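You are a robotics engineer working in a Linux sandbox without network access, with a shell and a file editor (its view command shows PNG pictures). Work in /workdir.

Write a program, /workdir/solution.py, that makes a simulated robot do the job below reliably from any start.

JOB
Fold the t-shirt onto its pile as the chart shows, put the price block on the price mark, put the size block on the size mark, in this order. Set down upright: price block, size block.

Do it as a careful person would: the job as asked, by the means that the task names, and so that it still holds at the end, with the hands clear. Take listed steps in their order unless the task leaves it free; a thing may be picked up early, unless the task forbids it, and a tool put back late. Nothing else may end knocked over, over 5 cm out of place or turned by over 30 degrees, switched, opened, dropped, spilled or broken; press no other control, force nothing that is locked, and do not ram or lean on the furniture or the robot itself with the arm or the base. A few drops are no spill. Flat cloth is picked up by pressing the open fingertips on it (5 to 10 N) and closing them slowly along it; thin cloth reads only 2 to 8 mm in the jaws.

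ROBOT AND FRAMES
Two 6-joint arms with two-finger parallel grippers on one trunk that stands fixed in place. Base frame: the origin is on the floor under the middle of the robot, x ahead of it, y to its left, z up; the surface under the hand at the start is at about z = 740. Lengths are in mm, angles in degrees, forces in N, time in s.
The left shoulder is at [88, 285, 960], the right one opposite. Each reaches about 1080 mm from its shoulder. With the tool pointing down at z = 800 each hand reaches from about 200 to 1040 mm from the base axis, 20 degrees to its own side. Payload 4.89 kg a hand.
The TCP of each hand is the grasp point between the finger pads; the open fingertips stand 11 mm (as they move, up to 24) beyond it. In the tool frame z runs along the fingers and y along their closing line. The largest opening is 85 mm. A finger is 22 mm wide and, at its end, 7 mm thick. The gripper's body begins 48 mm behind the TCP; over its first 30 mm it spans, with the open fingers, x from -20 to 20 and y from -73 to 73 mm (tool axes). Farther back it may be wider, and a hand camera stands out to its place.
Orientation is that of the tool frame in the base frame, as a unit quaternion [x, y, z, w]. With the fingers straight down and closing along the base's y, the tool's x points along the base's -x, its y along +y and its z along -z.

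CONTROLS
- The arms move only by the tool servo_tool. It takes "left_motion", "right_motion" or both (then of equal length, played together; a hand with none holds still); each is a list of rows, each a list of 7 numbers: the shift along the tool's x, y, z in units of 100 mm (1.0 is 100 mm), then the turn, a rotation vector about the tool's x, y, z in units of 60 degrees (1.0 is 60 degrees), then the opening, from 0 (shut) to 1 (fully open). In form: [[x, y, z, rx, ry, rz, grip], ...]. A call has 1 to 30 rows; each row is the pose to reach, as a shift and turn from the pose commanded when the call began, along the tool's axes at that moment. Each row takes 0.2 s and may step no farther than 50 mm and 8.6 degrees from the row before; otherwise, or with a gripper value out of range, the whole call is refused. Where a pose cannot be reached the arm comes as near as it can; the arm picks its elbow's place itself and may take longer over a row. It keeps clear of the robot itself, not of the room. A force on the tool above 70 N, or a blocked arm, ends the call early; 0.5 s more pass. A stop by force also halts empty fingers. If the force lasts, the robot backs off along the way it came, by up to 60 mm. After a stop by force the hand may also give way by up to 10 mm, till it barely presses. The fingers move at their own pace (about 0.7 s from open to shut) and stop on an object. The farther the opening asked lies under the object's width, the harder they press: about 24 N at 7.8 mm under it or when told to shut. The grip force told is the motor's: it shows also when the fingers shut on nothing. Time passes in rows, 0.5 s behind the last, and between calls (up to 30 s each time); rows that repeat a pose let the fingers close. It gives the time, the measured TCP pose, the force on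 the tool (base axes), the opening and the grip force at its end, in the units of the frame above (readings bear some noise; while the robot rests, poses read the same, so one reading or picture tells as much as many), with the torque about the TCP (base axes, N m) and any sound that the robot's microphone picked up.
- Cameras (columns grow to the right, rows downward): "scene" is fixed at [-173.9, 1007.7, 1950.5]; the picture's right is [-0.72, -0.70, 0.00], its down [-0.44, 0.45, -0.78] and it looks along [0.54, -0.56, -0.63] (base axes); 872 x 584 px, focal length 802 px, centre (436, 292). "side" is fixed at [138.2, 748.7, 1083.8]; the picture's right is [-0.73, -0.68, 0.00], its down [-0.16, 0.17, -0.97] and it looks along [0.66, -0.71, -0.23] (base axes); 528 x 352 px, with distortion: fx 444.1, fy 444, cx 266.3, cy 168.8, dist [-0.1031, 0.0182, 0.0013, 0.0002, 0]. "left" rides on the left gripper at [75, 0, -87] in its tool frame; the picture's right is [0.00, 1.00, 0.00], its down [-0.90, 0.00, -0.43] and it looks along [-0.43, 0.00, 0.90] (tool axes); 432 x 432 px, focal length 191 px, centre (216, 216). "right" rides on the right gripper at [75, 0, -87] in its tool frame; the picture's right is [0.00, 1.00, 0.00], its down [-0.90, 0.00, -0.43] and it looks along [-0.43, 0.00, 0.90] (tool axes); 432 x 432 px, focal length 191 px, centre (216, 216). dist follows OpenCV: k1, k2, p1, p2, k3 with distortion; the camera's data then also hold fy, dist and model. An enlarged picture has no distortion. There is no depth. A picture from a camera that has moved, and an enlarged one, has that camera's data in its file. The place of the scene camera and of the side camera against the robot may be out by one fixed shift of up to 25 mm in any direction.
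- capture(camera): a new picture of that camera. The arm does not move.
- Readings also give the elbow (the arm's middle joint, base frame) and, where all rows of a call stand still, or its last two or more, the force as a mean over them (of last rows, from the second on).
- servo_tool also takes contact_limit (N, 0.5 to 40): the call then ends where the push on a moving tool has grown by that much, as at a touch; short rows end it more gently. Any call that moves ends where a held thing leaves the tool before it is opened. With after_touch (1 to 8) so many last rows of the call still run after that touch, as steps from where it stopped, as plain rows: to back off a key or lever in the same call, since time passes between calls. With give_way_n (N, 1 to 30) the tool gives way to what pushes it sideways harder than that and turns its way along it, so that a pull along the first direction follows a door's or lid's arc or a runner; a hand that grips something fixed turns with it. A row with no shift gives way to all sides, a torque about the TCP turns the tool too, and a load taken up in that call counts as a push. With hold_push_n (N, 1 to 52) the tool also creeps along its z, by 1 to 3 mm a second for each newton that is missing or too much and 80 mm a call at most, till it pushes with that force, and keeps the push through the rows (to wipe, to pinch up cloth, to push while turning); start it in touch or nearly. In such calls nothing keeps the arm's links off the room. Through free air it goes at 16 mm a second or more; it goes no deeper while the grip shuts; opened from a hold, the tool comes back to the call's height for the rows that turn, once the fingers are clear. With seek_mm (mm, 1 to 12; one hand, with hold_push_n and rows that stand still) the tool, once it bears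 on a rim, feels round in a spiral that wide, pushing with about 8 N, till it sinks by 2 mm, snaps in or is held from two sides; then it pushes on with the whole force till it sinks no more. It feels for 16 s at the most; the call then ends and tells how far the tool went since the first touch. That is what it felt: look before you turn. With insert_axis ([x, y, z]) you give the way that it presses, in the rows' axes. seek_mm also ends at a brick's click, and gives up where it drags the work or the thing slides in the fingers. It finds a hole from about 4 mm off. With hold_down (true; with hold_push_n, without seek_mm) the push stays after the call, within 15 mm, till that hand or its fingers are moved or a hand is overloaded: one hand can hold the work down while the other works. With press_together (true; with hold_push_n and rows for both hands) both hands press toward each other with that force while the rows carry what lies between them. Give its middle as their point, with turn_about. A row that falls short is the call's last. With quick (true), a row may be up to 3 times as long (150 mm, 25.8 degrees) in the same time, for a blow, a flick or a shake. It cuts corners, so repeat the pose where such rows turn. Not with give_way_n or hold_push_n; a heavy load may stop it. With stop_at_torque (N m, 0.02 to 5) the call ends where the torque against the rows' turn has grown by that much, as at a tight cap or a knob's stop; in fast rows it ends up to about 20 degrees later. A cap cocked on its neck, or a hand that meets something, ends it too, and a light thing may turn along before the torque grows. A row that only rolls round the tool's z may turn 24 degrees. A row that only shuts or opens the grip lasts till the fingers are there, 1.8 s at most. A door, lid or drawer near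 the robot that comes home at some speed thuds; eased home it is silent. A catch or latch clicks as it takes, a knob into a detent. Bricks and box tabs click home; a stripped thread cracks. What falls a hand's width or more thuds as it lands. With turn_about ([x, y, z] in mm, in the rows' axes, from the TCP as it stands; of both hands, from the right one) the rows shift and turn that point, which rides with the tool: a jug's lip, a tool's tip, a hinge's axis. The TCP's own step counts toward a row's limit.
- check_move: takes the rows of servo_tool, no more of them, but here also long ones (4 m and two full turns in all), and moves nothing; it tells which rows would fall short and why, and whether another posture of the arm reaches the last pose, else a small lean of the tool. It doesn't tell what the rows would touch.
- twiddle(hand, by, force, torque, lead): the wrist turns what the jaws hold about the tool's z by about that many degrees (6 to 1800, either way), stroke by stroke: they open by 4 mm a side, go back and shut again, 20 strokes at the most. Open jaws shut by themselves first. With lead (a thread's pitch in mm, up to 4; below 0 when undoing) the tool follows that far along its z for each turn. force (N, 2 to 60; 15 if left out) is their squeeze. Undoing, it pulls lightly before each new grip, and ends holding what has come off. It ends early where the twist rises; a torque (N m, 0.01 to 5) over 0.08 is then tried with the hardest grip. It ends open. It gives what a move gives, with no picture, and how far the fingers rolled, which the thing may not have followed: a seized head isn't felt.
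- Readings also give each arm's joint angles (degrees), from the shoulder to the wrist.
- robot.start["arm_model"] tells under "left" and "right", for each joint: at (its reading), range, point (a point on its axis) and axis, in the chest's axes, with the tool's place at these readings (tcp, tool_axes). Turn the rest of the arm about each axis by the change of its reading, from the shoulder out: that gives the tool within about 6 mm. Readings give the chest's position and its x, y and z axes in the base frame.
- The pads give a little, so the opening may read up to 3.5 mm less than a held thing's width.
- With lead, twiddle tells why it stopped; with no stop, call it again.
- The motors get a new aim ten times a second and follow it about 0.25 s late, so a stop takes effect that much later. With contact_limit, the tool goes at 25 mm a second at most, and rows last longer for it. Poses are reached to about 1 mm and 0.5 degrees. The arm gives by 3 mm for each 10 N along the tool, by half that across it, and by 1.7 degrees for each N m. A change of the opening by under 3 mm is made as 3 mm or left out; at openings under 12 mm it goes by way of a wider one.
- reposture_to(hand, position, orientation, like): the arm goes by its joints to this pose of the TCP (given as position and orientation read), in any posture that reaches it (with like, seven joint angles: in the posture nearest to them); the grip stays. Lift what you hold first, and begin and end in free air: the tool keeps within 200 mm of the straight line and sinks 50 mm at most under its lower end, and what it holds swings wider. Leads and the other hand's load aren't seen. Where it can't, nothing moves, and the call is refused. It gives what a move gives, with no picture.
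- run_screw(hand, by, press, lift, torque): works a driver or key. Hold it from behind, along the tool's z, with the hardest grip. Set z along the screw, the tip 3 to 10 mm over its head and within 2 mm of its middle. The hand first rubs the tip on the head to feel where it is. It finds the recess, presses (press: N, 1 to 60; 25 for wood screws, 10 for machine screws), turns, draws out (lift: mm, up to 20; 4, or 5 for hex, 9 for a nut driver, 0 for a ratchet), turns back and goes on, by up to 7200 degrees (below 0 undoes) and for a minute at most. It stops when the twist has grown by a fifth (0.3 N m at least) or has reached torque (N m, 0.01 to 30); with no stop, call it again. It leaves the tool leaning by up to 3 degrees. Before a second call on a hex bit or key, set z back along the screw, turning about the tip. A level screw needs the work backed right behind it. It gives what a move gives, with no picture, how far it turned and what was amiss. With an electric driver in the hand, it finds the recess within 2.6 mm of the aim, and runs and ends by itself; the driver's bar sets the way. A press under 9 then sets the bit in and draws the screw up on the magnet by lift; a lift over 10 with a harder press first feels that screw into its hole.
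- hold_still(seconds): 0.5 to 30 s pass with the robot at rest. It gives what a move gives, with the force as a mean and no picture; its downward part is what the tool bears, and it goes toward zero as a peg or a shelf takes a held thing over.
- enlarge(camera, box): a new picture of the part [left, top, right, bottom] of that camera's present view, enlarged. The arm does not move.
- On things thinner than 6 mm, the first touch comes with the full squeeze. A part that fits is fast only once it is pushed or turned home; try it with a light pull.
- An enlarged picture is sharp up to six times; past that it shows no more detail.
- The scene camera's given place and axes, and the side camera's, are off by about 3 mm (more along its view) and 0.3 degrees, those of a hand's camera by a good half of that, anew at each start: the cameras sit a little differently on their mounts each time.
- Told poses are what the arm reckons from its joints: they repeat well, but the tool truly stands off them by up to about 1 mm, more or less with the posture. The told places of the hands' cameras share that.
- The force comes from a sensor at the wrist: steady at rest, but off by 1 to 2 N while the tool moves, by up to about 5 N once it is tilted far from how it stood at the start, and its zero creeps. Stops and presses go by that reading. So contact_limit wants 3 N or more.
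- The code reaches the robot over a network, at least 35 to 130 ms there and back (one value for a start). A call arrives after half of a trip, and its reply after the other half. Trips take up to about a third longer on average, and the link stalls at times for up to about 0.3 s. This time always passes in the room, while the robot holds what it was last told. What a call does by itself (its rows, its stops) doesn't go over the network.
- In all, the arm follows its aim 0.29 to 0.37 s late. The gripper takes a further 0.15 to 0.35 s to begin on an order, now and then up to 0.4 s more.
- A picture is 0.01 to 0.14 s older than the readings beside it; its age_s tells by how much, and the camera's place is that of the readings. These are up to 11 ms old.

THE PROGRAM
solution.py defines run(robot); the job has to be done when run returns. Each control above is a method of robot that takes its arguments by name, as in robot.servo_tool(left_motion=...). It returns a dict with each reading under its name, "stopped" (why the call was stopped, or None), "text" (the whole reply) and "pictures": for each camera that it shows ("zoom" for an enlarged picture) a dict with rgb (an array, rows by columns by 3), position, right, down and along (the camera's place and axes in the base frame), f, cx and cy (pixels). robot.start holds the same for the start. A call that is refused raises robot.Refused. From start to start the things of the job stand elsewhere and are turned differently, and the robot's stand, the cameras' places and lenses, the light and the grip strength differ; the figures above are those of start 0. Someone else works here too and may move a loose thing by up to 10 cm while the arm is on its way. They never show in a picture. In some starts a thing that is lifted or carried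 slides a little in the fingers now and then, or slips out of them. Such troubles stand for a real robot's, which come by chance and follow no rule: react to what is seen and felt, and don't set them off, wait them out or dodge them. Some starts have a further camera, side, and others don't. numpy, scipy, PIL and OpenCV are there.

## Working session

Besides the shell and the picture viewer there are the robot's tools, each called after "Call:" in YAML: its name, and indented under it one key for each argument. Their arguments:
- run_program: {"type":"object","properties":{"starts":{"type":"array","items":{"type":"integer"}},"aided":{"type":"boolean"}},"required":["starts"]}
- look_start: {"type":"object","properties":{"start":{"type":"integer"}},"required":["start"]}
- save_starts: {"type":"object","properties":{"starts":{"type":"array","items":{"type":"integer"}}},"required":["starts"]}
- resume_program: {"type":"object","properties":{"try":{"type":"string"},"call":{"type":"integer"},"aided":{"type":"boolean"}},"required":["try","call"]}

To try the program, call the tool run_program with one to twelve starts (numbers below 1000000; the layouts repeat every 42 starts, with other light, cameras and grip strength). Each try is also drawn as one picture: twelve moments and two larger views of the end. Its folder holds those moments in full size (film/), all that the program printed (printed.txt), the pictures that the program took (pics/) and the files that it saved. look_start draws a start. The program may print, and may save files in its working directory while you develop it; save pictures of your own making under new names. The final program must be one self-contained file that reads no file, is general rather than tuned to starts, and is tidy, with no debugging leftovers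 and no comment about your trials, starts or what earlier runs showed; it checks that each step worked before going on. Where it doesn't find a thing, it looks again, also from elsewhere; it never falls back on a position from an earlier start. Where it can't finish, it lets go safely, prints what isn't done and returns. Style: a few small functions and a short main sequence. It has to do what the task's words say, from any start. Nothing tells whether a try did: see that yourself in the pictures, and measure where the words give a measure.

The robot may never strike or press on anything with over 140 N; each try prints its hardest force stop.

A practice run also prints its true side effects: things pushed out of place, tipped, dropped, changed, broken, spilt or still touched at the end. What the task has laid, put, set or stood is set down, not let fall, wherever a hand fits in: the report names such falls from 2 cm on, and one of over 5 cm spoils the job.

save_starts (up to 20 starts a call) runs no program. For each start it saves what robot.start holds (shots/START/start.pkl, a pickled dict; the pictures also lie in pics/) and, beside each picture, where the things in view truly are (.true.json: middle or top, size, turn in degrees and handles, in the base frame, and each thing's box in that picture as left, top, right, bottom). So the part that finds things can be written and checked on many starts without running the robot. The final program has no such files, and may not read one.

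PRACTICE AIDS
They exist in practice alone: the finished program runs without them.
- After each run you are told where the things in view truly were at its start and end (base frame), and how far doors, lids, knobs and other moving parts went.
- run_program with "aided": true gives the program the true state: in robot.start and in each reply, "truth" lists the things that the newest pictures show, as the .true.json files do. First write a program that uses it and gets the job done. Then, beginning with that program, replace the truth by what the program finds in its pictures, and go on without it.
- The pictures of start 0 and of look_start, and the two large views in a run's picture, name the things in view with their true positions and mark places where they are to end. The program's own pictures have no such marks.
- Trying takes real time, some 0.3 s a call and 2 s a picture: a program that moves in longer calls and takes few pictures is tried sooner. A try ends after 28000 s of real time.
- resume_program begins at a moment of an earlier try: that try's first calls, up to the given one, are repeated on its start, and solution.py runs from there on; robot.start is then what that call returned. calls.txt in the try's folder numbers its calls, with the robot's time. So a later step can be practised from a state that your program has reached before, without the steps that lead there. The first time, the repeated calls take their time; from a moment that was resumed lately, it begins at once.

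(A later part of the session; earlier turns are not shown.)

View /workdir/dev/t.png

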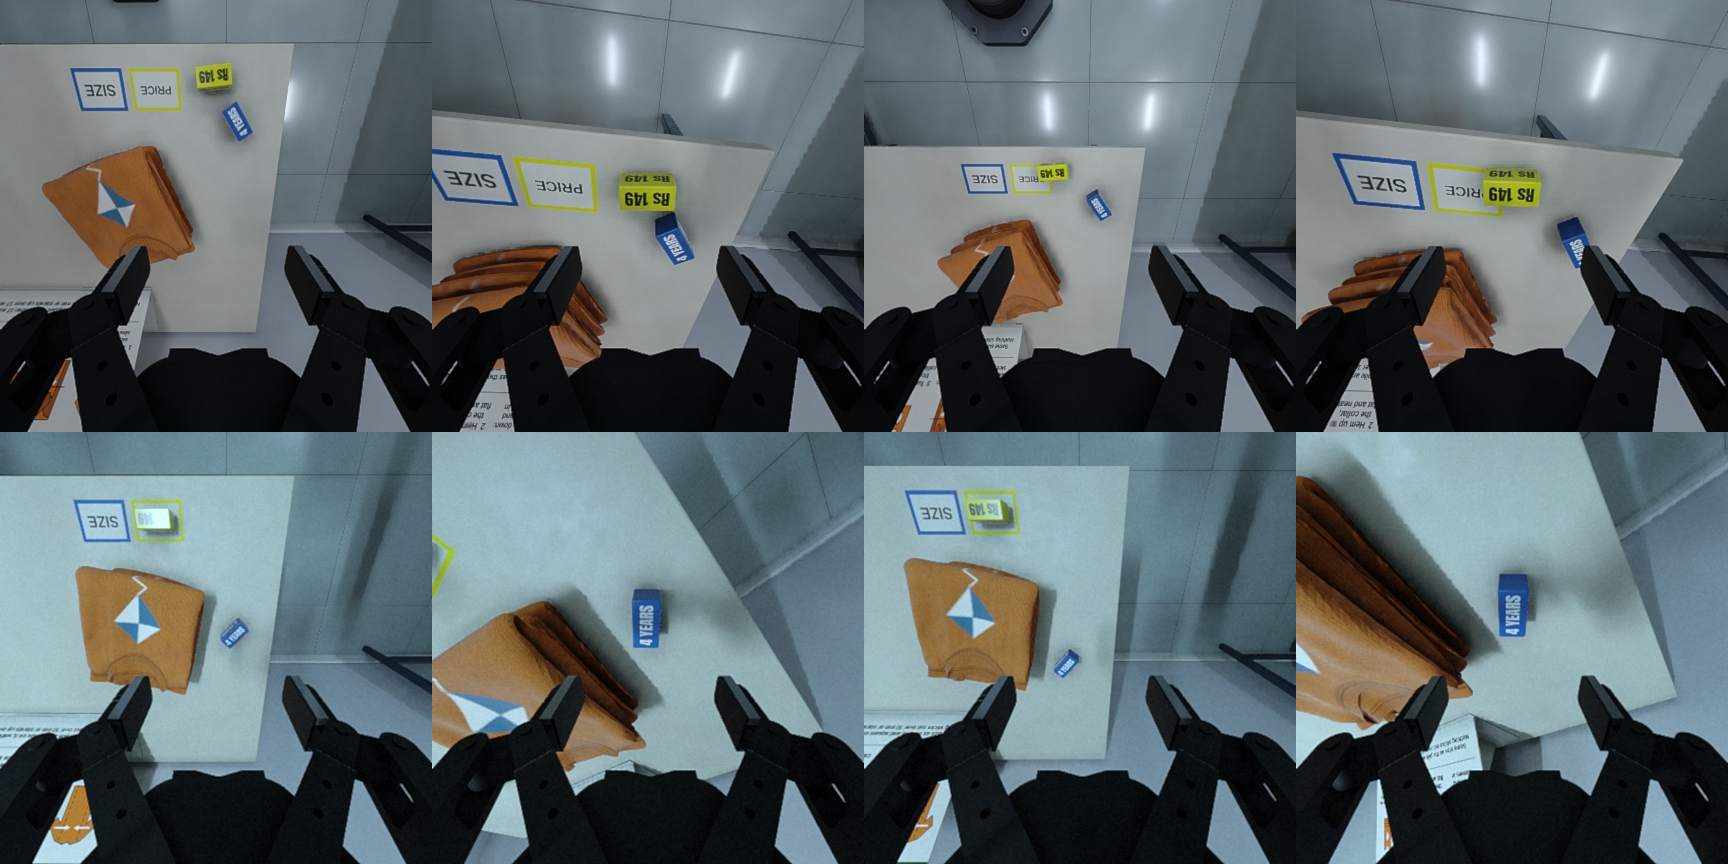

